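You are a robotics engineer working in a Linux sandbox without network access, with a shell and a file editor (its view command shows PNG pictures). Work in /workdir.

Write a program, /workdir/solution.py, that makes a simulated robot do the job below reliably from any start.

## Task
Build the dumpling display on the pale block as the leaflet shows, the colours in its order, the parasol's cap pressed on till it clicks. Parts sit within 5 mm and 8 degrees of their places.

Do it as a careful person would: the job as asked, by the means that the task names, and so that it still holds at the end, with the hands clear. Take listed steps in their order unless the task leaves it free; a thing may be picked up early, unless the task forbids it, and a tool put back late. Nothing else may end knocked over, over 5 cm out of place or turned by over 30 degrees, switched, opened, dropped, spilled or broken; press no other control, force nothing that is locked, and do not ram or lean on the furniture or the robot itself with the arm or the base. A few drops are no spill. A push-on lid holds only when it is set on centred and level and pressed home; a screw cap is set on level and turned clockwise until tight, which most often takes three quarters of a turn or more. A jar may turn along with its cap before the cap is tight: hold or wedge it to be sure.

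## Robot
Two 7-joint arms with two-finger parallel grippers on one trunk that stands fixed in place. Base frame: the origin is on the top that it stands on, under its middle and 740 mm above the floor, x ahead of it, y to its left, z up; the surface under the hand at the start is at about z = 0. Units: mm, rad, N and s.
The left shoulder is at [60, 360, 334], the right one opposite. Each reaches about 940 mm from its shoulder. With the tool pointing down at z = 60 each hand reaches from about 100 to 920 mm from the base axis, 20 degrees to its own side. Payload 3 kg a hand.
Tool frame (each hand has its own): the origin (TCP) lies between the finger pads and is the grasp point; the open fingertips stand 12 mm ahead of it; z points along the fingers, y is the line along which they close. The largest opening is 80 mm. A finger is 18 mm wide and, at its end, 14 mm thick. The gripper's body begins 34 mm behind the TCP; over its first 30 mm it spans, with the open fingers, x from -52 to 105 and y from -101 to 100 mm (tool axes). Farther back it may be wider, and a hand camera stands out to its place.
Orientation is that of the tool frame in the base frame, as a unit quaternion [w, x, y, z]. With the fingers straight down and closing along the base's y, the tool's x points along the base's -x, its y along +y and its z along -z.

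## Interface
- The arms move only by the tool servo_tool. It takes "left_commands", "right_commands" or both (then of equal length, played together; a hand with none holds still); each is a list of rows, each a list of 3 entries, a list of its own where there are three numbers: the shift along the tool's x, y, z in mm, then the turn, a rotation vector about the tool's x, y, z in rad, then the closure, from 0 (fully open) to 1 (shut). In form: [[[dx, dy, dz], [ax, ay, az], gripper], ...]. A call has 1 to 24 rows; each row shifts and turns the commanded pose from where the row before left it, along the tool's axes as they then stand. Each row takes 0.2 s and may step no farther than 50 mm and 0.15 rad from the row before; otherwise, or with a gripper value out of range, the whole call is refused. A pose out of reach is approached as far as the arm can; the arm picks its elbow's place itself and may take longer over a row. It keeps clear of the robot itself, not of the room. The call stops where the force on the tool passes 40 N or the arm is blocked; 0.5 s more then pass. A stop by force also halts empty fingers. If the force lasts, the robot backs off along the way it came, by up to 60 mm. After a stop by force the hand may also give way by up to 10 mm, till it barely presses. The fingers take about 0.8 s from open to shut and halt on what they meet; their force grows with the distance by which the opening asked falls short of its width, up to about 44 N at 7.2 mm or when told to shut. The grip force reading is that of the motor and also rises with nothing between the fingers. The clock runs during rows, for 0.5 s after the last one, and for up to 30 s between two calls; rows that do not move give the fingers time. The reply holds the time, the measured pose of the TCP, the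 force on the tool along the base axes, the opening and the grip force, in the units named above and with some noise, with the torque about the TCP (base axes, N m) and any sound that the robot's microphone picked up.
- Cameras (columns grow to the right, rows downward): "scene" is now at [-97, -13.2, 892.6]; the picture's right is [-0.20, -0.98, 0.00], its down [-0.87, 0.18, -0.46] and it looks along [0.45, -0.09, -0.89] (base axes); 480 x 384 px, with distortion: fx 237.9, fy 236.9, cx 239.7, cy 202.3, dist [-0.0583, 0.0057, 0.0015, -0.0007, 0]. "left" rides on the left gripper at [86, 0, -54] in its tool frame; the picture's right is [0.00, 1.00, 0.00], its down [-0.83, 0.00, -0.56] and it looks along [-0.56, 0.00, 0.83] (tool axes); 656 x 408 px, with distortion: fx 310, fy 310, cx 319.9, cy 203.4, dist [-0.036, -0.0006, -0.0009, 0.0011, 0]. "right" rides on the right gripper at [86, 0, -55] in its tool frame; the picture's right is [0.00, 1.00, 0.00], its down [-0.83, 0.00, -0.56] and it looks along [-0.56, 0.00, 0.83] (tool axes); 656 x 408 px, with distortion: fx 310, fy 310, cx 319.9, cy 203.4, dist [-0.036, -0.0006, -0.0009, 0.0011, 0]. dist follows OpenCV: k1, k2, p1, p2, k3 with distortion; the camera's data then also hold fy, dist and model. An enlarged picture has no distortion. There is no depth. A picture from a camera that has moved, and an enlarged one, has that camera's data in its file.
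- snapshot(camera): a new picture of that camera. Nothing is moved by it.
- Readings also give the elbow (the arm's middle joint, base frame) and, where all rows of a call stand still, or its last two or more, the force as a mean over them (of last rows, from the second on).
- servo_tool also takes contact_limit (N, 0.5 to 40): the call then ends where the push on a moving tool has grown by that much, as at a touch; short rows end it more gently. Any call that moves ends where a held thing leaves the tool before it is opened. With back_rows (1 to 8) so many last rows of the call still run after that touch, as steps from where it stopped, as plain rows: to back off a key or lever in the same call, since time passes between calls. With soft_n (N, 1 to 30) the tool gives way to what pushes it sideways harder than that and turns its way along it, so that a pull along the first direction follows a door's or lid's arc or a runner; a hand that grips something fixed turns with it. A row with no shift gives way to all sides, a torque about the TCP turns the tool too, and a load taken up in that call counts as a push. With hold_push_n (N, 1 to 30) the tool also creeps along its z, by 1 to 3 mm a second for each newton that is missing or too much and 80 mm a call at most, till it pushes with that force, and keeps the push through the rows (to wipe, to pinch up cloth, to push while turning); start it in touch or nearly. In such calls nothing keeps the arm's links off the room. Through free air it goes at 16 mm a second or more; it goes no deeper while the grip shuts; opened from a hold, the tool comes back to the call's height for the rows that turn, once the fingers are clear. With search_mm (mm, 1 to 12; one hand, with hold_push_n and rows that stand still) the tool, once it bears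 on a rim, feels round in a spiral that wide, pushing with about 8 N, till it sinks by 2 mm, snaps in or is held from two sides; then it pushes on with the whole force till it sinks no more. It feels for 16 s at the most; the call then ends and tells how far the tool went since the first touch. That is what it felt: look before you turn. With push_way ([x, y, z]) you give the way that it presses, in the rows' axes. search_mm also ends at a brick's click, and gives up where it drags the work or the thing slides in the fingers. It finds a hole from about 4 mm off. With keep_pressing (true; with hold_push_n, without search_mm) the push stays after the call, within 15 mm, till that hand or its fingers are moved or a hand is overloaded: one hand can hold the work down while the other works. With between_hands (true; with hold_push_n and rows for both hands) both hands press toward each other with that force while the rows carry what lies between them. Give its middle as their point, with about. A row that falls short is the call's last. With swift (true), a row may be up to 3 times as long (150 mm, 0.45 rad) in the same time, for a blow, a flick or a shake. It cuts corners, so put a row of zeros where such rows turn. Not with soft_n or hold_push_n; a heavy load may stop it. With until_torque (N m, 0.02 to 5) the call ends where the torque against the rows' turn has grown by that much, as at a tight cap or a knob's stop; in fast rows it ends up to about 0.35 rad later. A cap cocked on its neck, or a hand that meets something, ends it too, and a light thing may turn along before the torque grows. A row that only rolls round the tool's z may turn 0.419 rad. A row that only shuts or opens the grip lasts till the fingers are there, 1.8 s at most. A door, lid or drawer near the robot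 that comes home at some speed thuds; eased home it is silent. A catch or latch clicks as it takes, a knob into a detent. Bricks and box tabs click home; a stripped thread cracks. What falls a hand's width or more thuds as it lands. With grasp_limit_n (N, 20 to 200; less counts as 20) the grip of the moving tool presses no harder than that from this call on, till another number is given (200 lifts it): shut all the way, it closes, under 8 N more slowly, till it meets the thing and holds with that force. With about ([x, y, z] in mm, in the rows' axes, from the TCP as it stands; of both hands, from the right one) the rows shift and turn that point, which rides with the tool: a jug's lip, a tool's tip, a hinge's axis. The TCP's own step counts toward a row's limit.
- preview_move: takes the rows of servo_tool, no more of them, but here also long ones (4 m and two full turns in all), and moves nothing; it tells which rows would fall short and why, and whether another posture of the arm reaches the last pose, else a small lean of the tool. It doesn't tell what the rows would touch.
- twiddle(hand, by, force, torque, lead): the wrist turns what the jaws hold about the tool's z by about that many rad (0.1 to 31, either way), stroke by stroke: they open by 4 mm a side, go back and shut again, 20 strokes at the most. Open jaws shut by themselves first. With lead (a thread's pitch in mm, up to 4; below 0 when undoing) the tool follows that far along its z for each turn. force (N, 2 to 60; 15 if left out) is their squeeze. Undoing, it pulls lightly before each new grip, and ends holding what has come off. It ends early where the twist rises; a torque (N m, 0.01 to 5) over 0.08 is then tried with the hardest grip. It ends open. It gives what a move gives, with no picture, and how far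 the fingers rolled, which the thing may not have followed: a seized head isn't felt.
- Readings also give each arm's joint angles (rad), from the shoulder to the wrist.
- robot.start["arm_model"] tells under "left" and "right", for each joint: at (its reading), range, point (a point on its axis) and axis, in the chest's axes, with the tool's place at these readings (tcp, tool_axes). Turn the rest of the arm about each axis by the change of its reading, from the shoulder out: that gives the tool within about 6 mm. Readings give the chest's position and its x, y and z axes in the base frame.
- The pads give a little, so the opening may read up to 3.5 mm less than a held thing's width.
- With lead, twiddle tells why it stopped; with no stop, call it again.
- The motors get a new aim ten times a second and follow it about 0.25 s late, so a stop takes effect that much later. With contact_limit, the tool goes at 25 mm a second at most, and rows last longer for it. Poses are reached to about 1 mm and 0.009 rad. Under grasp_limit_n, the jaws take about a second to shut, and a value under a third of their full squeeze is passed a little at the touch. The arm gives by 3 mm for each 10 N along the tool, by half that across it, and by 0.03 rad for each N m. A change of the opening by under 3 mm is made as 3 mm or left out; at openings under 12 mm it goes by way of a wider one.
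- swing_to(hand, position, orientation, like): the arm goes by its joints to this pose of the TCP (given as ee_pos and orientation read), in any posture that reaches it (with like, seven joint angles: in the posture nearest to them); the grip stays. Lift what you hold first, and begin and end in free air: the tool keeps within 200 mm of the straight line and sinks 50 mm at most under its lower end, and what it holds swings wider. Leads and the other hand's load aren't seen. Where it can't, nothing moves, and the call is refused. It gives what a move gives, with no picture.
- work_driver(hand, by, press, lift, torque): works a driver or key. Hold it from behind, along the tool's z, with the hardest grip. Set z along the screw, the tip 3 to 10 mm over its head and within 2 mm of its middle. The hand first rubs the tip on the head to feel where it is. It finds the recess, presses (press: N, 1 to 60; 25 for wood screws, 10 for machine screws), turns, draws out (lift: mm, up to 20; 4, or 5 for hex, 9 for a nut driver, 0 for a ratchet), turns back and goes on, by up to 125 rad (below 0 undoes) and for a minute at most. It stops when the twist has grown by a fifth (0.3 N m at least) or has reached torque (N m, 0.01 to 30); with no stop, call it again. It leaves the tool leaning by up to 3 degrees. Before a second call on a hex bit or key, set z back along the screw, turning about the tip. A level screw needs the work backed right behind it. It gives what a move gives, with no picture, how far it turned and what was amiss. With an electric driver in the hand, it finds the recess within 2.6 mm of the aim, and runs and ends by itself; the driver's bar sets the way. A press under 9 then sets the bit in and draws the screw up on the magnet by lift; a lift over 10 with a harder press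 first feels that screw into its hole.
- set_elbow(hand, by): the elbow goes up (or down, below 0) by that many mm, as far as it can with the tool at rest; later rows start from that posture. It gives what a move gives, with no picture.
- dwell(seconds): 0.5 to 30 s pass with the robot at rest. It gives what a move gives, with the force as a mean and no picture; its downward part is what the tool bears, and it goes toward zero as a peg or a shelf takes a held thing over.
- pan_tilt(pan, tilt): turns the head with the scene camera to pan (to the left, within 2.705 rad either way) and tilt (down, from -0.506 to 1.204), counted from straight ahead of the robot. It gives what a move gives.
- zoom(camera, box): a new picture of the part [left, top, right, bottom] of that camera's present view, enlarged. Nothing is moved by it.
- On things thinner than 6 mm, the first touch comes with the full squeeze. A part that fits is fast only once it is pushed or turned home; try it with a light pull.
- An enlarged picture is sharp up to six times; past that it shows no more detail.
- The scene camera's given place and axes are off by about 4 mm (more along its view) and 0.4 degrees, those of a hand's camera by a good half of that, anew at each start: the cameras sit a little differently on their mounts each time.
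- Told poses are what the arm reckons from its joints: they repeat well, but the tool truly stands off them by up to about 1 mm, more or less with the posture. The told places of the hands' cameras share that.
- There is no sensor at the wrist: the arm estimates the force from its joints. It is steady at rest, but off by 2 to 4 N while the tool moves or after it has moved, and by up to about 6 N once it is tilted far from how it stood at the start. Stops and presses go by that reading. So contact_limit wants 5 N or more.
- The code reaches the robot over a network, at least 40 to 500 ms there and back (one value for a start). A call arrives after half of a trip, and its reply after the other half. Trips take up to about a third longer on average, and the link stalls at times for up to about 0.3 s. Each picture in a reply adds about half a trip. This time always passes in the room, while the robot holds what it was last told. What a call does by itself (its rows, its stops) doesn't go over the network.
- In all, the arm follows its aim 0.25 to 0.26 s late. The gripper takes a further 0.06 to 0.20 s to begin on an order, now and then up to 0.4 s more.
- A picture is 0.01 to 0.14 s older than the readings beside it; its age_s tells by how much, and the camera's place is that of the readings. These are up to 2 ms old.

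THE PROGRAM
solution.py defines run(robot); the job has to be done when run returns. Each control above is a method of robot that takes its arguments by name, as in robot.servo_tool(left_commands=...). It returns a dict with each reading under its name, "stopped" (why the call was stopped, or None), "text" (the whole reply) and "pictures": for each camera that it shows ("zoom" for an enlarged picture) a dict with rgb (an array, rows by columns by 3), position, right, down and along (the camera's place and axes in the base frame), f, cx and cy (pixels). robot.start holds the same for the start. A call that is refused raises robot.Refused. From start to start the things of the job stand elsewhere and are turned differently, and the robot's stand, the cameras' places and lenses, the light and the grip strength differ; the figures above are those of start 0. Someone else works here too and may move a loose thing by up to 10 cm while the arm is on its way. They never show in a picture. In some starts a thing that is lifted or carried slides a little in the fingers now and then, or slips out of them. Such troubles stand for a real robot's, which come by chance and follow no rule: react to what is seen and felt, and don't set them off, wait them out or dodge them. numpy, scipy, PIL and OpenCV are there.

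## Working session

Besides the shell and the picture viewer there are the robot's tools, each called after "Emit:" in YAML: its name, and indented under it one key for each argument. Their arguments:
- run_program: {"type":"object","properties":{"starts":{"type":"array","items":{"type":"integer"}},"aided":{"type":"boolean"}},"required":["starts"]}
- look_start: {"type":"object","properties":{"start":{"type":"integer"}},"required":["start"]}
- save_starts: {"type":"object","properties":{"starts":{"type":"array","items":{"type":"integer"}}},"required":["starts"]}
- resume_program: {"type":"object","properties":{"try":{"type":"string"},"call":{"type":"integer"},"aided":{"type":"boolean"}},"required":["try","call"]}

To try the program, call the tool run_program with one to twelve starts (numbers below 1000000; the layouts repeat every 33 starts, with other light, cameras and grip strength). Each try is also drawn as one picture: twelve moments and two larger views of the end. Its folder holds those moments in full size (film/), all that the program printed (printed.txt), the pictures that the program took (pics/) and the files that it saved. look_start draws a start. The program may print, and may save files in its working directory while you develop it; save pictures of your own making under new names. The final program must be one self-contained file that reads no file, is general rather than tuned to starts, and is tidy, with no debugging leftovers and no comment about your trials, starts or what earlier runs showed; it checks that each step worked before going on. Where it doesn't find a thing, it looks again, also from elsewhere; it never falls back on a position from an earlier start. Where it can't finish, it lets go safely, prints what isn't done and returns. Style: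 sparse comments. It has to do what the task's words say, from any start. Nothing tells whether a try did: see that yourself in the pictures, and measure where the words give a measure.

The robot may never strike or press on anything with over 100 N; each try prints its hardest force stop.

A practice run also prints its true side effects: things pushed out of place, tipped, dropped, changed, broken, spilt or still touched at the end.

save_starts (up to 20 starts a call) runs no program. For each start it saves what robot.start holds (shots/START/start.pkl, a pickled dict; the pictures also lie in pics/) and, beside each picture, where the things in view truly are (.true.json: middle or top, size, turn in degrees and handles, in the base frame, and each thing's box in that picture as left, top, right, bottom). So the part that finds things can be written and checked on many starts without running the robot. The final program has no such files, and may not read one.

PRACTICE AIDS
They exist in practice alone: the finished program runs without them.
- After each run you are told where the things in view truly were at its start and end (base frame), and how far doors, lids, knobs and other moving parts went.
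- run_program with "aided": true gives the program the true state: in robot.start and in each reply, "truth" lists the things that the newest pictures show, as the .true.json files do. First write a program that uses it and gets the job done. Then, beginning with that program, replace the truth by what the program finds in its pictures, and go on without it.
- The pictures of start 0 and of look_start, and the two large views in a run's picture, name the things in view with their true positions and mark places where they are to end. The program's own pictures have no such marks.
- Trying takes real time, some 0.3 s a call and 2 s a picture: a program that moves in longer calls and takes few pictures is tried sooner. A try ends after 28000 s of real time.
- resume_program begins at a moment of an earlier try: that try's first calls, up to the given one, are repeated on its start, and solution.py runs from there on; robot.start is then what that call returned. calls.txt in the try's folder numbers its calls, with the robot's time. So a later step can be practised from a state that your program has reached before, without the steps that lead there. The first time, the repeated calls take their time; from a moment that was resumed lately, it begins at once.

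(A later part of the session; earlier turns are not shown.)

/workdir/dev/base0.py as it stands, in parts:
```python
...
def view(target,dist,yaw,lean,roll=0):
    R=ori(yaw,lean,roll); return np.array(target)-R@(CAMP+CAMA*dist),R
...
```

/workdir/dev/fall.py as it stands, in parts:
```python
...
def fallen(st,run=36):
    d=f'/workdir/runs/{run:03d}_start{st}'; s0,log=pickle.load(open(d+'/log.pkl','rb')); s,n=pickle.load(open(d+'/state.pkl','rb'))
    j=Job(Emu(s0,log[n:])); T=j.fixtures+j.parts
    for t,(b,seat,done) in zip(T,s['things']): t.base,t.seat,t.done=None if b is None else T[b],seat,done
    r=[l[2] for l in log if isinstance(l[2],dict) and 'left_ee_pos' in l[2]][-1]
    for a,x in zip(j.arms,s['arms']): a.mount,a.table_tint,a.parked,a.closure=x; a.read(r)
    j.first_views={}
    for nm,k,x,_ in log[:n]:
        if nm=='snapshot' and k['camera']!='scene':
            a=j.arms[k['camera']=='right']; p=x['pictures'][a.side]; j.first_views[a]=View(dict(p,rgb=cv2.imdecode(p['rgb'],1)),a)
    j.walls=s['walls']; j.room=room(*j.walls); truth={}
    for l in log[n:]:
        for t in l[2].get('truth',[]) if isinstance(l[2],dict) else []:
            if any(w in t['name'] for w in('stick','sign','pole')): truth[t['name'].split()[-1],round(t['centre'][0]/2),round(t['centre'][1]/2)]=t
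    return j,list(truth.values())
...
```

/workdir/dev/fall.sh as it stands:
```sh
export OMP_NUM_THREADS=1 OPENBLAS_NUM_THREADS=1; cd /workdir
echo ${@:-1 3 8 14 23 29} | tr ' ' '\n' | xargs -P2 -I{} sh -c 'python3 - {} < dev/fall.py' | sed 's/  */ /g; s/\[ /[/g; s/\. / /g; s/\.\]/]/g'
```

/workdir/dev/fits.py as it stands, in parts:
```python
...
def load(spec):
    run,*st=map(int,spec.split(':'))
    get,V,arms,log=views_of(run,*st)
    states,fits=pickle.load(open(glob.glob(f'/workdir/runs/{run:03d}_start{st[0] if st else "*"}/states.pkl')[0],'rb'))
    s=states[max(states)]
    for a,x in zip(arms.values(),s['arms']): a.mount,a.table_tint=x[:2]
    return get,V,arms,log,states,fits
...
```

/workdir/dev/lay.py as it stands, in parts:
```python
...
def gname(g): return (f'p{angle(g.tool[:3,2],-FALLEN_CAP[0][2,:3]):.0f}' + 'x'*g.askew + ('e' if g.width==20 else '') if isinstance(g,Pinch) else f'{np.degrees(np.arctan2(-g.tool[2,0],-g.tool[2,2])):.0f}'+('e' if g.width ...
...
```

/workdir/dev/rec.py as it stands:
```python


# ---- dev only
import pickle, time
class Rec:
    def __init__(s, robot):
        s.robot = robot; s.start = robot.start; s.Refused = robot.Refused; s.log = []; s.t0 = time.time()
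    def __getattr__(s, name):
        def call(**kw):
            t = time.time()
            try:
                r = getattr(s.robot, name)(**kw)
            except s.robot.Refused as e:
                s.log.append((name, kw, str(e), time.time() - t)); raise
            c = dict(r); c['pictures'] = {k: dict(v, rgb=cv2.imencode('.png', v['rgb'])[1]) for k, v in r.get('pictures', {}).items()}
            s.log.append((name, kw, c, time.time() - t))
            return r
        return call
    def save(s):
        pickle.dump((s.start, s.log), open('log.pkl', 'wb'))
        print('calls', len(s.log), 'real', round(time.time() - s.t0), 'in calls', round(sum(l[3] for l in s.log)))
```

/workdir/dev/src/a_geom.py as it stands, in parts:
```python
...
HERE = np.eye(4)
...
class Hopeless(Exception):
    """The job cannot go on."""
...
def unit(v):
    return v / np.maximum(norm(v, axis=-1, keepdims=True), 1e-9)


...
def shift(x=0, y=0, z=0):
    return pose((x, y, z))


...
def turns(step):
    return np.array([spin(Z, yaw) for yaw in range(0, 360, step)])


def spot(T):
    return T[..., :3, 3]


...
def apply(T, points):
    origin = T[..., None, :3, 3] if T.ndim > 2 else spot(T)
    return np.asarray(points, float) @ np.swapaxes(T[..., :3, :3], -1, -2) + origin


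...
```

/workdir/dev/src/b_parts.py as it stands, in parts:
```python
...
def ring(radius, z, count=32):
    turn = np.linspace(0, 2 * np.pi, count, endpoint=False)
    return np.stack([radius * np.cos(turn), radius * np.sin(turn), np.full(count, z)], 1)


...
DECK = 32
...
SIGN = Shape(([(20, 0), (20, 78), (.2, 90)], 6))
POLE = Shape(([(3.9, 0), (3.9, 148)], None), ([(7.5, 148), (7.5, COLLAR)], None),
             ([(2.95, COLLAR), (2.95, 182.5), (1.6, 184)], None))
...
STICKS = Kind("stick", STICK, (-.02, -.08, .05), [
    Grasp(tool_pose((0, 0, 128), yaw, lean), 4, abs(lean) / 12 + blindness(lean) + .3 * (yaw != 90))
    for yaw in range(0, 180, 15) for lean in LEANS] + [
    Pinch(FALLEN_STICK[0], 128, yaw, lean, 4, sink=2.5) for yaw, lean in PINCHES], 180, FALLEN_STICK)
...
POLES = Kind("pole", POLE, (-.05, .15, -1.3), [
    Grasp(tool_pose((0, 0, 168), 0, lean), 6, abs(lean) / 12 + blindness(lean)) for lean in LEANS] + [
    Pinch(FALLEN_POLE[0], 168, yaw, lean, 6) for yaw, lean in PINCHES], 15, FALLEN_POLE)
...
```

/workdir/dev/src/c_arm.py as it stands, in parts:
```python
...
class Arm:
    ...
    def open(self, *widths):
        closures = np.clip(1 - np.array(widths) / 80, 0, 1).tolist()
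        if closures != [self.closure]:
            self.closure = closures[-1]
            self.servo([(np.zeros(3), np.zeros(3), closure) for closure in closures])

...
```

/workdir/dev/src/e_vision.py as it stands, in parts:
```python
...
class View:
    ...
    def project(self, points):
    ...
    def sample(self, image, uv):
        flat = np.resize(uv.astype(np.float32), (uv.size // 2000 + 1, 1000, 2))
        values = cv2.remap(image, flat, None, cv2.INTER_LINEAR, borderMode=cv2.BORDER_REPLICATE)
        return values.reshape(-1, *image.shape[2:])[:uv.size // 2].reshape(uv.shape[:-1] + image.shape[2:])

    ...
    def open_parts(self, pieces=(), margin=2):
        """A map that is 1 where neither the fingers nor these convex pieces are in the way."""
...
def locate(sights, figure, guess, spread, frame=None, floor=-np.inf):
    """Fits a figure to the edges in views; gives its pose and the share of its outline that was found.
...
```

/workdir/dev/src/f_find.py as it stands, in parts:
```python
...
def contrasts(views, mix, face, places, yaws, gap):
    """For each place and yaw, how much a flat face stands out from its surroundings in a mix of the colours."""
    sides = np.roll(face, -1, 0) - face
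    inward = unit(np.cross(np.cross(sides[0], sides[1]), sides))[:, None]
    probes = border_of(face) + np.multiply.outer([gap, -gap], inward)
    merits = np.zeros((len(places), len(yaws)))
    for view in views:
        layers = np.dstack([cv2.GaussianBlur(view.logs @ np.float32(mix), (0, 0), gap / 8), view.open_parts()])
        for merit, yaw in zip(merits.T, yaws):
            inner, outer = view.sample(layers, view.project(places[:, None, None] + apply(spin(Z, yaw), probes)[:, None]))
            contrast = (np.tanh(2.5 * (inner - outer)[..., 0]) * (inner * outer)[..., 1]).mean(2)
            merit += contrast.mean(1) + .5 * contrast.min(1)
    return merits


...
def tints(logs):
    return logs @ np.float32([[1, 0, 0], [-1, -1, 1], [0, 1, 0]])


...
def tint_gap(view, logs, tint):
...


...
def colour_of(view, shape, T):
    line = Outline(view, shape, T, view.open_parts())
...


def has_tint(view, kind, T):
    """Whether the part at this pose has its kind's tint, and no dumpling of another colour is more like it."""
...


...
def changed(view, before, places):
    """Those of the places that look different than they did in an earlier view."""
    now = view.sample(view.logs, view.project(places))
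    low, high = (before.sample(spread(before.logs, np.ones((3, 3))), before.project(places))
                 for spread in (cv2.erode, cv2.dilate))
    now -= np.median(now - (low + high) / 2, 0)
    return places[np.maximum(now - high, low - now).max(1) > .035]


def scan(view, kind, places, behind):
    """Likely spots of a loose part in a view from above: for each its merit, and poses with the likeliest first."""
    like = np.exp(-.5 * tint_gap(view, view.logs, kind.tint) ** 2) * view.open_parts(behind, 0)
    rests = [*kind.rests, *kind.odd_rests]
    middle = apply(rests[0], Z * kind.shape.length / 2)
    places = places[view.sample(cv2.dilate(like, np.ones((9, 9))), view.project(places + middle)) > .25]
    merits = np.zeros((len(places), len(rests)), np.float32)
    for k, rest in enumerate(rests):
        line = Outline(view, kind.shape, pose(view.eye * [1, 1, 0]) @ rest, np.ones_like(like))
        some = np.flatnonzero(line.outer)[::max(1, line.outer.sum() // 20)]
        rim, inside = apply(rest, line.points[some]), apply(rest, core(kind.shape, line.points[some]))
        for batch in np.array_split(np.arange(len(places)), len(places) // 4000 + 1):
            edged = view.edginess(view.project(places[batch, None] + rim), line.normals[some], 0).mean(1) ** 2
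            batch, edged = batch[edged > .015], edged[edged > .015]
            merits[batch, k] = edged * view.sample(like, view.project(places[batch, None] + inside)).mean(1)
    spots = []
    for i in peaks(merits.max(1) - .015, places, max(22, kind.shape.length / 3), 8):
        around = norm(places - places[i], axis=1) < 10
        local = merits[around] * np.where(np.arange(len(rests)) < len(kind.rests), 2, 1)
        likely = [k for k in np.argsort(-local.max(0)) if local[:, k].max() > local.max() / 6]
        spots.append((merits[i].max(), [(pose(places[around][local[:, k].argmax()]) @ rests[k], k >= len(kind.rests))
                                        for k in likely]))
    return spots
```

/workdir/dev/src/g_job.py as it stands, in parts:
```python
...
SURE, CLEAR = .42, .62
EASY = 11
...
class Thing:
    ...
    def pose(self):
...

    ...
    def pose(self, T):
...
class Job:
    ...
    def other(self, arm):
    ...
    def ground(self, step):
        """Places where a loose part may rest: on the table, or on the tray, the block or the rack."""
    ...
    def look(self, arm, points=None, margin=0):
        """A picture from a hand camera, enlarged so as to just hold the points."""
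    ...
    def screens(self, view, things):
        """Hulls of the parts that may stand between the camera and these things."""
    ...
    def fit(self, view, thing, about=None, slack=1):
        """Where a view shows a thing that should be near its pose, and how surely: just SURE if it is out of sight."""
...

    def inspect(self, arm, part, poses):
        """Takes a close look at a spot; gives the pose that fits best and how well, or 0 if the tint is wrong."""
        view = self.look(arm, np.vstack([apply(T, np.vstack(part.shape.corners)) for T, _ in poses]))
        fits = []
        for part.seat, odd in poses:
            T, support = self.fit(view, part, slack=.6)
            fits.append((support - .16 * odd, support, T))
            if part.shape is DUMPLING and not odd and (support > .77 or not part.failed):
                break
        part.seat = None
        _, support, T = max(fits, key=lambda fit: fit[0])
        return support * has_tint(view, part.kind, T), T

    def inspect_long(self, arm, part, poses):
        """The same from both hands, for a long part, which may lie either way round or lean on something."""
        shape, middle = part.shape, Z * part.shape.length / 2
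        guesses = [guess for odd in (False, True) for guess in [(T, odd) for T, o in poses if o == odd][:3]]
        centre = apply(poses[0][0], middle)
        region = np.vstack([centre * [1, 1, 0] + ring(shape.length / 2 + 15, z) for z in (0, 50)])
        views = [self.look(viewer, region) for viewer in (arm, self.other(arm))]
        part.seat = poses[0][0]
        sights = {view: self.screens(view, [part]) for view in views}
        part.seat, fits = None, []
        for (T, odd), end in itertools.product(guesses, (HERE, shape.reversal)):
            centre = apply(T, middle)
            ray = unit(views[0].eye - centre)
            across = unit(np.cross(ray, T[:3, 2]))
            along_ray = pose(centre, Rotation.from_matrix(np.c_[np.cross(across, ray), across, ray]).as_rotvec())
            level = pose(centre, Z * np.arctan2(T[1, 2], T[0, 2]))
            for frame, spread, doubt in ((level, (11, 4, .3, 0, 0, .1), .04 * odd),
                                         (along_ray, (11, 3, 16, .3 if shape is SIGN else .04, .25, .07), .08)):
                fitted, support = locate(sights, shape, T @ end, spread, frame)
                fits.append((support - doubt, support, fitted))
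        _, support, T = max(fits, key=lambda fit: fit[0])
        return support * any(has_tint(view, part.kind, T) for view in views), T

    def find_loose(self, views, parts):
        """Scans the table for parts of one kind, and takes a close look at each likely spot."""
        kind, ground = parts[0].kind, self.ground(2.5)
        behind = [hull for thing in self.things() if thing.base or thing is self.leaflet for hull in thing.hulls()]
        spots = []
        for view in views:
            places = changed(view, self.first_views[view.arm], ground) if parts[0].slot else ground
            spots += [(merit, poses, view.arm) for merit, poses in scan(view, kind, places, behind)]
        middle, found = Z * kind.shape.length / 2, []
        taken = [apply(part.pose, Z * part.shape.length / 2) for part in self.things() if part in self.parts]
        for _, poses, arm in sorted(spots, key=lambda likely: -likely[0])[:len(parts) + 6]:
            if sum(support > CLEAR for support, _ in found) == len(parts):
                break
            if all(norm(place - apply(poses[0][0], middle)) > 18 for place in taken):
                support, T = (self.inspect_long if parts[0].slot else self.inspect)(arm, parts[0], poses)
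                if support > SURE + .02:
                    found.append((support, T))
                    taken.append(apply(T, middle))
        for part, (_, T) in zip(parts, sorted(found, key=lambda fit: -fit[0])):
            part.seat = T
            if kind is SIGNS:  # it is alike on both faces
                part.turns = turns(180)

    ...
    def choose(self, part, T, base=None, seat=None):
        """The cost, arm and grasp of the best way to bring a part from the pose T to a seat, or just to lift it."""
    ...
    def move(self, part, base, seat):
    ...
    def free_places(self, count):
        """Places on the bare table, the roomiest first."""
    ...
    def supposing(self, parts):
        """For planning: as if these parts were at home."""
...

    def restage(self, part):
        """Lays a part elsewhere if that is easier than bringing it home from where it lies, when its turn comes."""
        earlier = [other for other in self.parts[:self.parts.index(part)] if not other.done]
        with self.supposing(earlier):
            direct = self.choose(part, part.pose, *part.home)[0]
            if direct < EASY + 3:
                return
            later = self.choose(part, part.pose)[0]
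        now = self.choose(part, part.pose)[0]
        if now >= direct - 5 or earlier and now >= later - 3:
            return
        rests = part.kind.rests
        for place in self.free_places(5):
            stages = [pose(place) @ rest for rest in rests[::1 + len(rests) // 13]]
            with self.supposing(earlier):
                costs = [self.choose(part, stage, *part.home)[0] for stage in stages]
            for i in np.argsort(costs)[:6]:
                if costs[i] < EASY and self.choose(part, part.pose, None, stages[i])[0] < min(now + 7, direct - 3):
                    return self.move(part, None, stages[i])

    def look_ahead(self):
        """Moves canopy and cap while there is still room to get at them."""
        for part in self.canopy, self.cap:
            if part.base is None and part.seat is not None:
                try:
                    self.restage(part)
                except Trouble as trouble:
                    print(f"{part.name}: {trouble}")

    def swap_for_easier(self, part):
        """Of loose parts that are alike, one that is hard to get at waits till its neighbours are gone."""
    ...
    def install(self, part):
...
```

View /tmp/o.png

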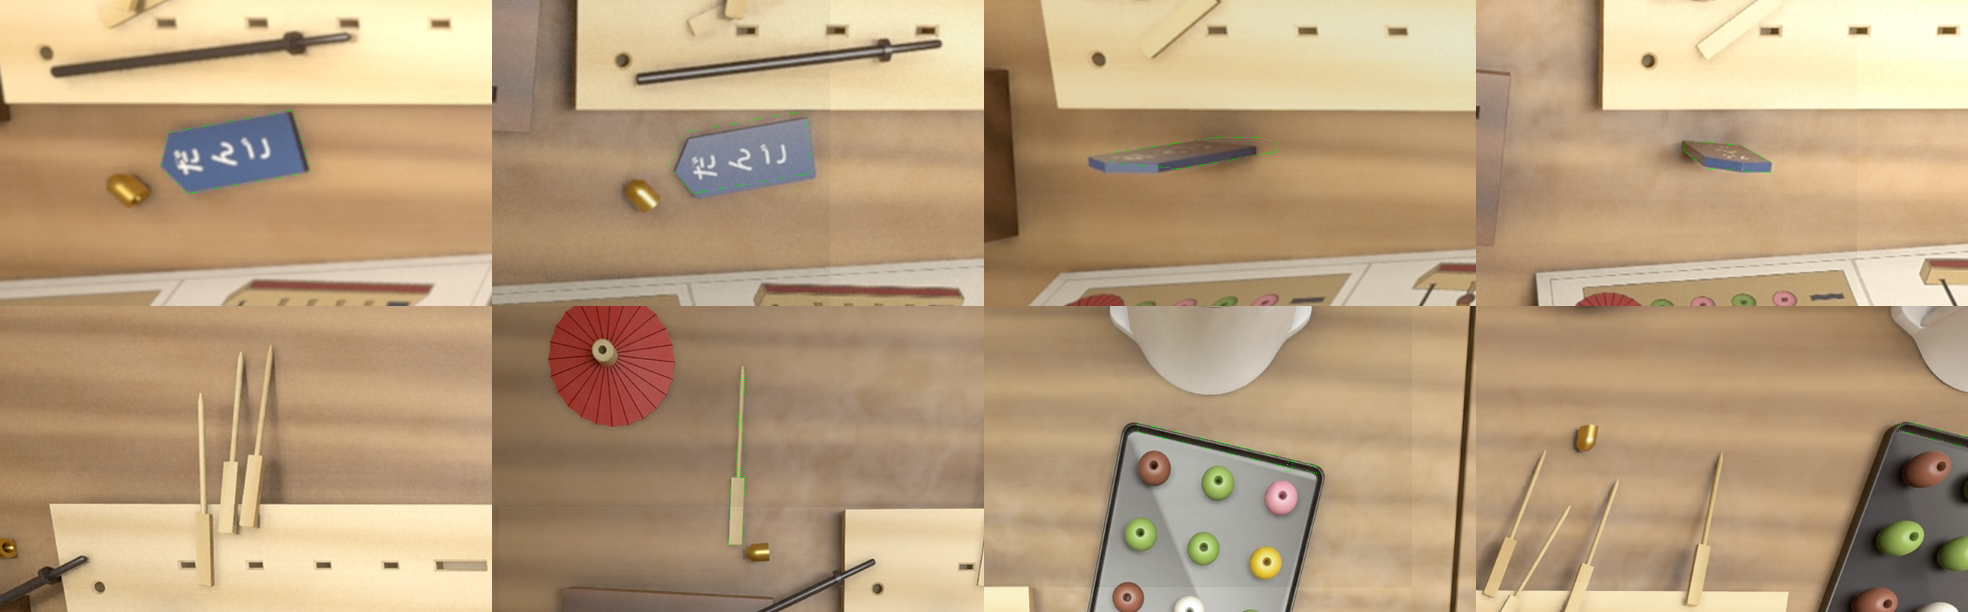

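```bash
cd /workdir; python3 - <<'E'
from dev.ed import *
sub(G,'    def inspect_long(','    def find_loose(','''    def inspect_long(self, arm, part, poses):
        """The same from both hands, for a long part, which may lie either way round or lean on something."""
        shape, middle = part.shape, Z * part.shape.length / 2
        part.seat = poses[0][0]
        region = [apply(part.seat, middle) * [1, 1, 0] + ring(shape.length / 2 + 15, z) for z in (0, 60)]
        views = [self.look(viewer, np.vstack(region)) for viewer in (arm, self.other(arm))]
        sights = {view: self.screens(view, [part]) for view in views}
        part.seat, fits = None, []
        guesses = [T for up in range(3) for T in [T for T, _ in poses if abs(T[2, up]) > .9][:3]]
        for T, end in itertools.product(guesses, (HERE, shape.reversal)):
            centre = apply(T, middle)
            ray = unit(views[0].eye - centre)
            across = unit(np.cross(ray, T[:3, 2]))
            along_ray = pose(centre, Rotation.from_matrix(np.c_[np.cross(across, ray), across, ray]).as_rotvec())
            level = pose(centre, Z * np.arctan2(T[1, 2], T[0, 2]))
            for frame, spread, doubt in ((level, (11, 5, 1.5, 0, 0, .1), 0),
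                                         (along_ray, (11, 3, 16, .3 if shape is SIGN else .04, .25, .07), .07)):
                fitted, support = locate(sights, shape, T @ end, spread, frame)
                lowest = apply(fitted, np.vstack(shape.corners))[:, 2].min()
                afloat = lowest - DECK * (lowest > DECK / 2)
                fits.append((support - doubt - max(0, abs(afloat) - 5) / 25, shift(z=-afloat) @ fitted))
        support, T = max(fits, key=lambda fit: fit[0])
        return support * any(has_tint(view, part.kind, T) for view in views), T

''')
rep(F,"    like = np.exp(-.5 * tint_gap(view, view.logs, kind.tint) ** 2) * view.open_parts(behind, 0)","    leeway = 2.5 if kind in (STICKS, POLES) else 1  # so thin a part takes on the tint around it\n    like = np.exp(-.5 * (tint_gap(view, view.logs, kind.tint) / leeway) ** 2) * view.open_parts(behind, 0)")
sub(F,'    now = view.sample(view.logs','def scan(','''    now = view.sample(view.image, view.project(places))
    low, high = (before.sample(spread(before.image, np.ones((3, 3))), before.project(places))
                 for spread in (cv2.erode, cv2.dilate))
    now *= np.median((low + high + 2) / (2 * now + 2), 0)
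    return places[np.maximum(now - high, low - now).max(1) > 6]


''')
rep(G,"""                    found.append((support, T))
                    taken.append(apply(T, middle))""","""                    found.append((support, T))
                    if support > CLEAR or len(parts) > 1:
                        taken.append(apply(T, middle))""")
rep('dev/fall.py',"        if nm=='snapshot' and k['camera']!='scene':","        if nm=='snapshot' and k['camera']!='scene' and norm(np.abs(x[k['camera']+'_ee_pos'])-[400,340,600])<5:")
E
time timeout 570 dev/fall.sh
```

```text
Traceback (most recent call last):
  File "<stdin>", line 38, in <module>
  File "<stdin>", line 29, in fallen
KeyError: 'left_ee_pos'
Traceback (most recent call last):
  File "<stdin>", line 38, in <module>
  File "<stdin>", line 29, in fallen
KeyError: 'left_ee_pos'
Traceback (most recent call last):
  File "<stdin>", line 38, in <module>
  File "<stdin>", line 29, in fallen
KeyError: 'left_ee_pos'
Traceback (most recent call last):
  File "<stdin>", line 38, in <module>
  File "<stdin>", line 29, in fallen
KeyError: 'left_ee_pos'
Traceback (most recent call last):
  File "<stdin>", line 38, in <module>
  File "<stdin>", line 29, in fallen
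KeyError: 'left_ee_pos'
Traceback (most recent call last):
  File "<stdin>", line 38, in <module>
  File "<stdin>", line 29, in fallen
KeyError: 'left_ee_pos'

real	0m3.458s
user	0m5.522s
sys	0m0.667s
```

```bash
cd /workdir; python3 - <<'E'
from dev.ed import *
rep('dev/fall.py',"norm(np.abs(x[k['camera']+'_ee_pos'])-[400,340,600])<5","abs(x['pictures'][k['camera']]['position'][2]-617)<25")
E
time timeout 570 dev/fall.sh
```

```text
Traceback (most recent call last):
  File "<stdin>", line 43, in <module>
  File "/workdir/dev/src/g_job.py", line 262, in find_loose
    places = changed(view, self.first_views[view.arm], ground) if parts[0].slot else ground
                           ~~~~~~~~~~~~~~~~^^^^^^^^^^
KeyError: <dev.lib.Arm object at 0x7fb0b2be7b60>
Traceback (most recent call last):
  File "<stdin>", line 43, in <module>
  File "/workdir/dev/src/g_job.py", line 262, in find_loose
    places = changed(view, self.first_views[view.arm], ground) if parts[0].slot else ground
                           ~~~~~~~~~~~~~~~~^^^^^^^^^^
KeyError: <dev.lib.Arm object at 0x7f200915bb60>
Traceback (most recent call last):
  File "<stdin>", line 43, in <module>
  File "/workdir/dev/src/g_job.py", line 262, in find_loose
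    places = changed(view, self.first_views[view.arm], ground) if parts[0].slot else ground
                           ~~~~~~~~~~~~~~~~^^^^^^^^^^
KeyError: <dev.lib.Arm object at 0x7fb065e3bb60>
Traceback (most recent call last):
  File "<stdin>", line 43, in <module>
  File "/workdir/dev/src/g_job.py", line 262, in find_loose
    places = changed(view, self.first_views[view.arm], ground) if parts[0].slot else ground
                           ~~~~~~~~~~~~~~~~^^^^^^^^^^
KeyError: <dev.lib.Arm object at 0x7fcd6363bb60>
Traceback (most recent call last):
  File "<stdin>", line 43, in <module>
  File "/workdir/dev/src/g_job.py", line 262, in find_loose
    places = changed(view, self.first_views[view.arm], ground) if parts[0].slot else ground
                           ~~~~~~~~~~~~~~~~^^^^^^^^^^
KeyError: <dev.lib.Arm object at 0x7fbafb527b60>
Traceback (most recent call last):
  File "<stdin>", line 43, in <module>
  File "/workdir/dev/src/g_job.py", line 262, in find_loose
    places = changed(view, self.first_views[view.arm], ground) if parts[0].slot else ground
                           ~~~~~~~~~~~~~~~~^^^^^^^^^^
KeyError: <dev.lib.Arm object at 0x7f1a21d5bb60>

real	0m3.352s
user	0m5.071s
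sys	0m0.658s
```

```bash
cd /workdir; sed -i 's/-617)<25/-685)<15/' dev/fall.py; time timeout 570 dev/fall.sh 2>&1 | tail -30
```

```text
3:
 stick 25s 10z | [310 -296 2] err [-16.9 -23.7 0 ] up 0.00 s0.72 | [315 -261 34] err [-0.2 0.3 0 ] up -0.00 s0.66 | [284 -153 24] err [0 0.9 0.8] up -0.32 s0.70 | [294 -321 2] err [-0.9 1.3 0 ] up 0.00 s0.72
 sign 7s 2z [401 -329 1] up 1.00 s0.75
 pole 4s 2z [518 -415 36] up 0.02 s0.84
1:
 stick 37s 18z | [365 223 34] err [0.6 0.6 0 ] up 0.00 s0.61 | [283 -53 2] err [-23.5 -10.9 18.6] up -0.26 s0.70 | [258 -63 20] err [1.3 -0.8 0.6] up -0.26 s0.69 | [230 -205 2] err [1.3 -1.2 0 ] up -0.00 s0.81
 sign 8s 2z [477 -21 3] up 0.43 s0.67
 pole 6s 2z [409 -203 55] up -0.28 s0.81
8:
 stick 31s 16z | [257 -108 20] err [0.8 0.5 0.1] up -0.26 s0.77 | [263 -129 21] err [-0.1 0.8 -0 ] up -0.27 s0.77 | [302 -149 34] err [0.5 1 0.5] up 0.01 s0.65 | [266 -365 2] err [0.6 1.1 0 ] up 0.00 s0.78
 sign 5s 2z [417 -190 0] up 1.00 s0.73
 pole 5s 2z [433 -416 39] up 0.00 s0.78
23:
 stick 35s 18z | [228 4 2] err [1.6 -1.6 0 ] up -0.00 s0.65 | [328 -155 34] err [-56.5 -50.5 -11.6] up -0.29 s0.65 | [324 -174 37] err [-52.5 -31.5 -14.6] up -0.29 s0.65 | [269 -204 23] err [-0.2 -1.1 -0.6] up -0.29 s0.63
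 sign 8s 2z [436 -201 0] up 1.00 s0.55
 pole 5s 2z [471 -367 36] up 0.02 s0.88
14:
 stick 27s 16z | [327 -139 34] err [48.6 1.6 0 ] up 0.00 s0.49 | [253 -284 2] err [28.9 114.1 21.6] up -0.30 s0.56 | [267 -220 4] err [14.9 50.1 19.6] up -0.30 s0.56 | [282 -170 24] err [-0.1 0.1 -0.4] up -0.30 s0.56
 sign 38s 10z [432 -121 3] up -0.00 s0.55
 pole 25s 10z [424 128 11] up -0.02 s0.54
29:
 stick 33s 12z | [254 111 19] err [-0.6 -0.5 0.1] up -0.24 s0.63 | [274 6 22] err [-1 -0.4 -0.1] up -0.28 s0.73 | [250 -65 18] err [-1 -0.2 -0 ] up -0.23 s0.77 | [303 -60 34] err [-54 -5.2 -16 ] up -0.23 s0.77
 sign 6s 2z [390 -169 53] up -0.01 s0.80
 pole 28s 14z [161 291 4] up 0.02 s0.60
real	3m16.225s
user	5m27.561s
sys	0m7.909s
```

```bash
cd /workdir; OMP_NUM_THREADS=1 python3 - <<'E'
import sys; sys.path.insert(0,'/workdir')
from dev.fall import *
for st in (1,3,8,14,23,29):
  j,_=fallen(st); out=[]
  for a in j.arms:
    v=j.look(a); T,s=j.fit(v,j.block,spot(j.block.pose),slack=2); out+=[(spot(T)-spot(j.block.pose))[:2].round(1),round(s,2),len(changed(v,j.first_views[a],j.ground(2.5)))]
  print(st,*out)
j,_=fallen(14); g=j.ground(2.5)
for a in j.arms:
    v=j.look(a); pl=changed(v,j.first_views[a],g); sp=scan(v,POLES,pl,[]); print([(round(float(m),3),apply(ps[0][0],Z*92).round().tolist()) for m,ps in sp])
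    s,T=j.inspect_long(a,j.pole,sp[0][1]); print(s,apply(T,Z*92),T[:3,2],[ (tints(colour_of(w,POLE,T))-w.arm.table_tint).round(2) for w in [j.look(b,apply(T,POLE.corners[0])) for b in j.arms]])
E
```

```text
1 [ 0.2 -1. ] 0.84 5223 [-0.6 -2.1] 0.91 4543
3 [-0.5 -0.6] 0.91 8162 [-0.5 -0.6] 0.92 3489
8 [ 0.4 -0.4] 0.9 13574 [0.2 0.3] 0.91 3526
14 [-3.7 -3. ] 0.75 21789 [-0.6 -0.3] 0.89 4136
23 [ 1. -2.] 0.89 4136 [-1.7 -1.7] 0.93 8634
29 [-0.5  0.3] 0.92 6693 [-0.2 -0.5] 0.93 8930
[(0.311, [375.0, -152.0, 38.0]), (0.133, [368.0, -95.0, 38.0]), (0.131, [388.0, -272.0, 38.0]), (0.119, [415.0, -188.0, 6.0]), (0.116, [412.0, -112.0, 6.0]), (0.108, [390.0, -370.0, 38.0]), (0.106, [325.0, -272.0, 38.0]), (0.089, [275.0, -298.0, 6.0])]
0.6343658638028217 [ 374.72 -150.11   38.15] [-0.11  0.99  0.02] [array([ 0.  ,  0.  , -1.14], dtype=float32), array([-0.1 ,  0.14, -0.2 ], dtype=float32)]
[(0.346, [378.0, -152.0, 38.0]), (0.237, [330.0, 122.0, 10.0]), (0.168, [330.0, -278.0, 6.0]), (0.155, [370.0, -92.0, 38.0]), (0.132, [382.0, -208.0, 38.0]), (0.08, [668.0, -432.0, 6.0]), (0.079, [305.0, -198.0, 6.0]), (0.076, [305.0, -115.0, 6.0])]
0.6424392332214521 [ 374.73 -150.44   38.15] [-0.11  0.99  0.02] [array([ 0.  ,  0.  , -1.14], dtype=float32), array([-0.1 ,  0.07, -0.18], dtype=float32)]
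```

```bash
cd /workdir; python3 - <<'E'
from dev.ed import *
rep(G,'''    def inspect(self, arm, part, poses):
        """Takes a close look at a spot; gives the pose that fits best and how well, or 0 if the tint is wrong."""
        view = self.look(arm, np''','''    def inspect(self, overviews, part, poses):
        """Takes a close look at a spot; gives how well the best pose fits, or 0 if the tint is wrong, and that pose."""
        view = self.look(overviews[0].arm, np''')
rep(G,"def inspect_long(self, arm, part, poses):","def inspect_long(self, overviews, part, poses):")
rep(G,'''        views = [self.look(viewer, np.vstack(region)) for viewer in (arm, self.other(arm))]
''','''        views = [self.look(overview.arm, np.vstack(region)) for overview in overviews]
        for view, overview in zip(views, overviews):  # from afar the two cameras agree only by way of the block
            block = spot(self.block.pose)
            view.eye = view.eye + block - spot(self.fit(overview, self.block, block, slack=2)[0])
''')
rep(G,"        for view in views:\n            places = changed(","        for view, other in views, views[::-1]:\n            places = changed(")
rep(G,"[(merit, poses, view.arm) for merit","[(merit, poses, (view, other)) for merit")
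rep(G,"for _, poses, arm in sorted(spots","for _, poses, overviews in sorted(spots")
rep(G,"self.inspect)(arm, parts[0], poses)","self.inspect)(overviews, parts[0], poses)")
sub(G,'    def restage(','    def look_ahead(','''    def onward(self, part, T):
        """The cost of bringing a loose part home from the pose T, and the seat to head for: home, or else its slot."""
        seats = [part.home, part.slot] if part.slot else [part.home]
        return min(((self.choose(part, T, *seat)[0] + 3 * k, seat) for k, seat in enumerate(seats)), key=lambda way: way[0])

    def restage(self, part):
        """Lays a part elsewhere if that is easier than bringing it home from where it lies, when its turn comes."""
        earlier = [other for other in self.parts[:self.parts.index(part)] if not other.done]
        easy = 2 * EASY if part.slot else EASY
        with self.supposing(earlier):
            direct = self.onward(part, part.pose)[0]
            if direct < easy + 3:
                return
            later = self.choose(part, part.pose)[0]
        now = self.choose(part, part.pose)[0]
        if now >= direct - 5 or earlier and now >= later - 3:
            return
        rests = part.kind.rests
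        for place in self.free_places(5):
            stages = [pose(place) @ rest for rest in rests[::1 + len(rests) // 13]]
            with self.supposing(earlier):
                costs = [self.onward(part, stage)[0] for stage in stages]
            for i in np.argsort(costs)[:6]:
                if costs[i] < easy and self.choose(part, part.pose, None, stages[i])[0] < min(now + easy - 4, direct - 3):
                    return self.move(part, None, stages[i])

''')
rep(G,"""                    self.restage(part)
                self.move(part, *part.home)
""","""                    self.restage(part)
                    if part.slot and self.onward(part, part.pose)[1] is part.slot:
                        self.move(part, *part.slot)
                self.move(part, *part.home)
""")
E
cat > dev/fplan.py <<'E'
import sys; sys.path.insert(0,'/workdir')
from dev.fall import *
from dev.lay import gname
def fake_move(j,p,base,seat):
    c,a,g=j.choose(p,p.pose,base,seat)
    j.out+=f" {base.name if base else 'table'}:{a.side[0].upper() if a else '-'}{gname(g) if a and not isinstance(g,Pinch) else 'p%.0f'%((g.bias-4)*20) if a else ''}:{c:.0f}"
    if not a: raise Hopeless('x')
    p.base,p.seat=base,seat; j.legs.clear()
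Job.move=fake_move
def case(st,k):
    j,_=fallen(st); seats=pickle.load(open(f'/tmp/fall{st}.pkl','rb'))
    if seats[k] is None: return None,None
    n=2 if k<4 else k
    for i,p in enumerate(j.parts):
        if i<n: p.base,p.seat=p.home; p.done=True
        elif p.slot: p.base,p.seat=p.slot
    p=j.parts[n]; p.base,p.seat=None,seats[k]
    if k==16: p.turns=turns(180)
    return j,p
if __name__=='__main__':
  for st in map(int,sys.argv[1:]):
    out=''
    for k in (0,1,2,3,16,17):
        j,p=case(st,k)
        if not j: continue
        t0=time.time(); j.out=f'{st} {k} {p.name} {apply(p.pose,Z*p.shape.length/2).round()} {p.pose[:3,2].round(1)} lift {j.choose(p,p.pose)[0]:.0f} |'
        try: j.install(p)
        except Hopeless: pass
        out+=f'{j.out} {time.time()-t0:.0f}s\n'
    print(out,end='',flush=True)
E
sed -e 's#dev/fall.py#dev/fplan.py#' dev/fall.sh > dev/fplan.sh; chmod +x dev/fplan.sh; (dev/fall.sh 14 23 2>&1 | tail -8; timeout 480 dev/fplan.sh 2>&1 | tail -40)
```

```text
23:
 stick 45s 18z | [228 4 2] err [0.5 0.2 0 ] up -0.00 s0.78 | [328 -155 34] err [-57.4 -48.6 -11.6] up -0.29 s0.74 | [324 -174 37] err [-53.4 -29.6 -14.6] up -0.29 s0.74 | [269 -204 23] err [1.6 0.4 -0.6] up -0.29 s0.72
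 sign 6s 2z [437 -199 0] up 1.00 s0.85
 pole 4s 2z [472 -366 36] up 0.02 s0.88
14:
 stick 41s 16z | [327 -139 34] err [48.8 1.4 0 ] up 0.00 s0.52 | [253 -284 2] err [29 115.4 21.6] up -0.31 s0.67 | [267 -220 4] err [15 51.4 19.6] up -0.31 s0.67 | [282 -170 24] err [0 1.4 -0.4] up -0.31 s0.67
 sign 4s 2z [436 -118 3] up -0.00 s0.77
 pole 18s 10z [254 116 11] up -0.02 s0.52
3 0 stick [284 -152 25] [-0.9 -0.2 -0.3] lift 8 | block:Rp0:16 1s
3 1 stick [293 -320 2] [-1 0 0] lift 9 | table:Lp15:15 block:Lp15:9 9s
3 2 stick [284 -152 25] [-0.9 -0.2 -0.3] lift 9 | table:Lp15:12 block:Lp15:9 9s
3 3 stick [315 -261 34] [-1 0 -0] lift 7 | block:Lp0:13 2s
3 16 sign [397 -328 46] [-0.1 0 1 ] lift 4 | block:R30:8 3s
3 17 pole [428 -394 38] [-1 0.2 0 ] lift 7 | block:Rp15:7 1s
1 0 stick [231 -206 2] [-1 -0.1 -0 ] lift 10 | table:Lp40:17 block:Rp40:10 9s
1 1 stick [259 -64 21] [-1 -0 -0.3] lift 6 | table:Rp40:12 block:Lp40:11 10s
1 2 stick [259 -64 21] [-1 -0 -0.3] lift 7 | table:Rp15:11 block:Lp40:11 8s
1 3 stick [366 224 34] [0 1 0] lift 6 | block:L60:8 2s
1 16 sign [436 -21 22] [-0.9 0 0.4] lift 16 | table:Rp15:21 rack:Lp15:10 block:R-30:8 9s
1 17 pole [328 -237 29] [-0.9 -0.4 -0.3] lift 11 | block:Lp15:18 1s
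8 0 stick [267 -364 2] [-1 0.1 0 ] lift 17 | table:Rp40:23 block:Lp15:10 9s
8 1 stick [263 -128 21] [-1 0 -0.3] lift 7 | table:Lp15:12 block:Lp15:9 7s
8 2 stick [258 -108 20] [-1 0.1 -0.3] lift 7 | block:Rp0:17 0s
8 3 stick [302 -148 35] [-1 0.1 0 ] lift 7 | block:R60:10 2s
8 16 sign [417 -190 45] [0 0 1] lift 7 | block:R30:8 1s
8 17 pole [394 -333 39] [-0.4 0.9 0 ] lift 9 | block:Rp30:10 1s
14 0 stick [282 -169 24] [-0.9 0.2 -0.3] lift 8 | table:Lp30:13 block:Lp15:10 5s
14 1 stick [382 -163 34] [-0.1 1 0 ] lift 9 | table:Rp15:13 block:Lp15:10 7s
14 2 stick [379 -165 34] [-0.1 1 0 ] lift 8 | table:Rp15:13 block:Lp15:10 8s
14 3 stick [376 -138 34] [-0.1 1 0 ] lift inf | block:-:inf 1s
14 16 sign [443 -163 3] [0.2 -1 -0 ] lift inf | block:-:inf 0s
14 17 pole [346 124 9] [1 0.1 -0 ] lift inf | block:-:inf 0s
23 0 stick [229 4 2] [-0.2 1 -0 ] lift 8 | block:Rp40:11 1s
23 1 stick [271 -204 22] [-0.9 0.1 -0.3] lift 9 | table:Lp30:13 block:Lp15:10 9s
23 2 stick [271 -204 22] [-0.9 0.1 -0.3] lift 9 | table:Lp30:13 block:Lp15:10 10s
23 16 sign [437 -199 45] [0 0 1] lift 4 | block:R30:7 1s
23 17 pole [467 -457 38] [-0.1 -1 0 ] lift 5 | block:Rp0:6 0s
29 0 stick [249 -65 18] [-0.9 0.4 -0.2] lift 6 | table:Rp30:9 block:Lp40:16 9s
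29 1 stick [249 -65 18] [-0.9 0.4 -0.2] lift 6 | table:Rp30:9 block:Lp40:16 9s
29 2 stick [273 6 22] [-0.9 0.4 -0.3] lift 6 | table:Rp30:11 block:Lp40:10 8s
29 3 stick [253 111 19] [-0.9 0.2 -0.2] lift 7 | table:Lp30:10 block:Lp40:10 7s
29 16 sign [377 -213 52] [-0.3 -1 -0 ] lift 6 | block:R60:13 1s
29 17 pole [182 381 6] [0.2 1 0 ] lift inf | block:-:inf 0s
```

```bash
cd /workdir; wc -l dev/src/*; cat dev/build.sh; cat dev/tail.py; cat dev/drops.sh; ls
```

```text
  131 dev/src/a_geom.py
  178 dev/src/b_parts.py
  166 dev/src/c_arm.py
  118 dev/src/d_plan.py
  233 dev/src/e_vision.py
  155 dev/src/f_find.py
  679 dev/src/g_job.py
 1660 total
#!/bin/bash
# build.sh [final | FOLDER CALL]
cd /workdir
if [ "$1" = final ]; then python3 -c "
import glob
open('solution.py','w').write('\n\n'.join(open(f).read().strip('\n')+'\n' for f in sorted(glob.glob('dev/src/[a-z]_*.py'))))"; exit; fi
cat dev/src/[a-z]_*.py dev/rec.py dev/tail.py > solution.py
if [ "$1" = survey ]; then sed -i "s/^SURVEY = False/SURVEY = True/" solution.py; elif [ -n "$1" ]; then sed -i "s/^RESUME = None/RESUME = ('$1', $2)/" solution.py; fi
python3 -m py_compile solution.py

RESUME = None
SURVEY = False
import os
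DROPS, SEED = {}, 0
np.set_printoptions(precision=1, suppress=True, linewidth=200)
def six(T): return np.r_[spot(T), np.degrees(rotvec_of(T))]
_run = run
def run(robot):
    r = Rec(robot); out = open('trace.txt', 'w'); states = {}; fits = []
    base0 = 0
    if RESUME:
        folder, base0 = RESUME
        s0 = pickle.load(open(f'/workdir/runs/{folder}/log.pkl', 'rb'))[0]
        r.start = dict(s0, **{k: v for k, v in robot.start.items() if k != 'pictures'})
    def now():
        for l in r.log[::-1]:
            if isinstance(l[2], dict) and 't' in l[2]: return l[2]['t']
        return 0
    def say(*a): print(len(r.log) + base0, f'{now():.0f}s', *a, file=out, flush=True)
    def wrap(cls, name, before=None, after=None):
        f = getattr(cls, name)
        def g(*a, **k):
            c = before(*a, **k) if before else None
            try: v = f(*a, **k)
            except Trouble as e:
                say('  !!', name, e); raise
            if after: after(c, v, *a, **k)
            return v
        setattr(cls, name, g)
    def fit_after(c, v, j, view, thing, *a, **k):
        fits.append((len(r.log) + base0, thing.name, c, v[0], v[1]))
        if not quiet: say('   fit', thing.name, f'{v[1]:.2f}', 'd', spot(v[0]) - spot(c), np.degrees(rotvec_of(v[0] @ inv(c))))
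    quiet = []
    wrap(Job, 'fit', lambda j, v, t, *a, **k: t.pose, fit_after)
    wrap(Job, 'find_loose', lambda *a: quiet.append(1), lambda c, v, j, vs, ps: (quiet.clear(), [say('  found', p.name, None if p.seat is None else (spot(p.pose), p.pose[:3, 2])) for p in ps]))
    wrap(Job, 'find_fixtures', None, lambda c, v, j, vs: say(' fixtures', *[f'{t.name} {None if t.seat is None else six(t.pose)[[0, 1, 5]]}' for t in j.fixtures], j.walls))
    def held_after(c, v, j, a):
        fits.append((len(r.log) + base0, a.held.name, a.pose @ c, a.pose @ a.in_hand, -1))
        say('   held', 'd', spot(a.in_hand) - spot(c), np.degrees(rotvec_of(a.in_hand @ inv(c))))
    wrap(Job, 'refit_held', lambda j, a: a.in_hand, held_after)
    def save_state(j, *a):
        T = j.fixtures + j.parts
        states[len(r.log) + base0] = dict(things=[(None if t.base is None else T.index(t.base), t.seat, getattr(t, 'done', 0)) for t in T],
            arms=[(a.mount, a.table_tint, a.parked, a.closure) for a in j.arms], walls=j.walls, room=j.room)
    wrap(Job, 'install', lambda j, p: (save_state(j), say('INSTALL', j.parts.index(p), p.name)))
    wrap(Job, 'look_ahead', save_state)
    wrap(Job, 'grip', lambda j, a, p, g: say(' take', p.name, a.side, six(g.tool), 'at', spot(p.pose)), lambda c, v, j, a, p, g: say(' took w', a.width, 'inhand', six(a.in_hand)))
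    wrap(Job, 'give', lambda j, a, b, s: say(' give', a.held.name, b and b.name))
    wrap(Job, 'confirm', None, lambda c, v, j, a, p: say('   beside', round(v, 1), 'base', None if p.base is None else (inv(j.block.pose) @ p.base.pose)[:2, 2] * 57.3))
    wrap(Job, 'survey', lambda j, n: say('SURVEY', len(n)))
    wrap(Job, 'get_bearings', None, lambda c, v, j: say('mounts', *[a.mount * [1, 1, 1, 57, 57, 57] for a in j.arms], 'block', six(j.block.pose)))
    wrap(Arm, 'settle', None, lambda c, v, a, g, p, w: say('   settled', apply(a.pose, p) - apply(g, p)))
    def slide_after(c, v, a, *g, **k):
        if 'contact_limit' in k or v: say('   slide', k.get('contact_limit'), 'STOP' if v else '', 'off', spot(a.pose) - spot(g[-1]), 'F', r.log[-1][2][a.side + '_contact_force'], 'w', a.width, r.log[-1][2].get('heard', ''))
    wrap(Arm, 'slide', None, slide_after)
    wrap(Arm, 'swing', None, lambda c, v, a, q, *g: v or say('   refused', a.side, np.round(q * 10), spot(a.tcp(q))))
    if RESUME:
        _install = Job.install; Job.install = lambda j, p: p.done or _install(j, p)
        def get_bearings(j):
            s = pickle.load(open(f'/workdir/runs/{folder}/states.pkl', 'rb'))[0][base0]; T = j.fixtures + j.parts
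            for t, (b, seat, done) in zip(T, s['things']): t.base, t.seat, t.done = None if b is None else T[b], seat, done
            for a, x in zip(j.arms, s['arms']): a.mount, a.table_tint, a.parked, a.closure = x
            j.walls, j.room = s['walls'], s['room']
        Job.get_bearings = get_bearings
    start = int(os.getcwd().split('start')[-1].split('_')[0])
    if start in DROPS:
        drops, skips = map(list, DROPS[start]); rng = np.random.default_rng(start + SEED); _give = Job.give; _inst = Job.install
        def give(j, arm, base, seat):
            p = arm.held
            if j.parts.index(p) in drops and base is p.home[0]:
                drops.remove(j.parts.index(p)); s = rng.uniform(.15, .8); d = (spot(p.place) - spot(arm.pose @ arm.in_hand)) * [1, 1, 0]
                top = j.giving(p, *p.home, inv(arm.in_hand))[0, -1, 2, 3]
                for extra in (0, 40, 80, 120):
                    try: j.go(arm, (pose(d * s + Z * ((top - arm.pose[2, 3]) * s + extra)) @ arm.pose)[None, None], arm.grasp.opening); break
                    except Trouble: pass
                say('  !! DROP at', spot(arm.pose)); step = arm.pose[:3, :3].T @ (unit(d) * 12 + Z * 4)
                arm.servo([(step, np.zeros(3), 1 - (arm.grasp.width + 6) / 80)] * 3); arm.servo([(np.zeros(3), np.zeros(3), 1.)])
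            _give(j, arm, base, seat)
        def inst(j, p):
            if j.parts.index(p) in skips or p.home[0] in j.parts and not p.home[0].done: return
            try: _inst(j, p)
            except Hopeless as e: say('  !! HOPELESS', e)
        Job.give, Job.install = give, inst
    if SURVEY:
        def halt(j):
            save_state(j); raise Hopeless('survey only')
        Job.look_ahead = halt
    try: _run(r)
    finally:
        for k, l in enumerate(r.log):
            if isinstance(l[2], dict) and 'heard' in l[2]: print('heard', k + 1 + base0, l[2]['heard'])
        r.save(); pickle.dump((states, fits), open('states.pkl', 'wb')); print('robot time', round(now()))
#!/bin/bash
# drops.sh 'python dict' SEED
cd /workdir; dev/build.sh $3 $4; python3 - "$1" "$2" <<'P'
import sys
s=open('solution.py').read().replace("DROPS, SEED = {}, 0",f"DROPS, SEED = {sys.argv[1]}, {sys.argv[2]}"); open('solution.py','w').write(s)
P
python3 -m py_compile solution.py
__pycache__
dev
pics
runs
shots
solution.py
start0
```

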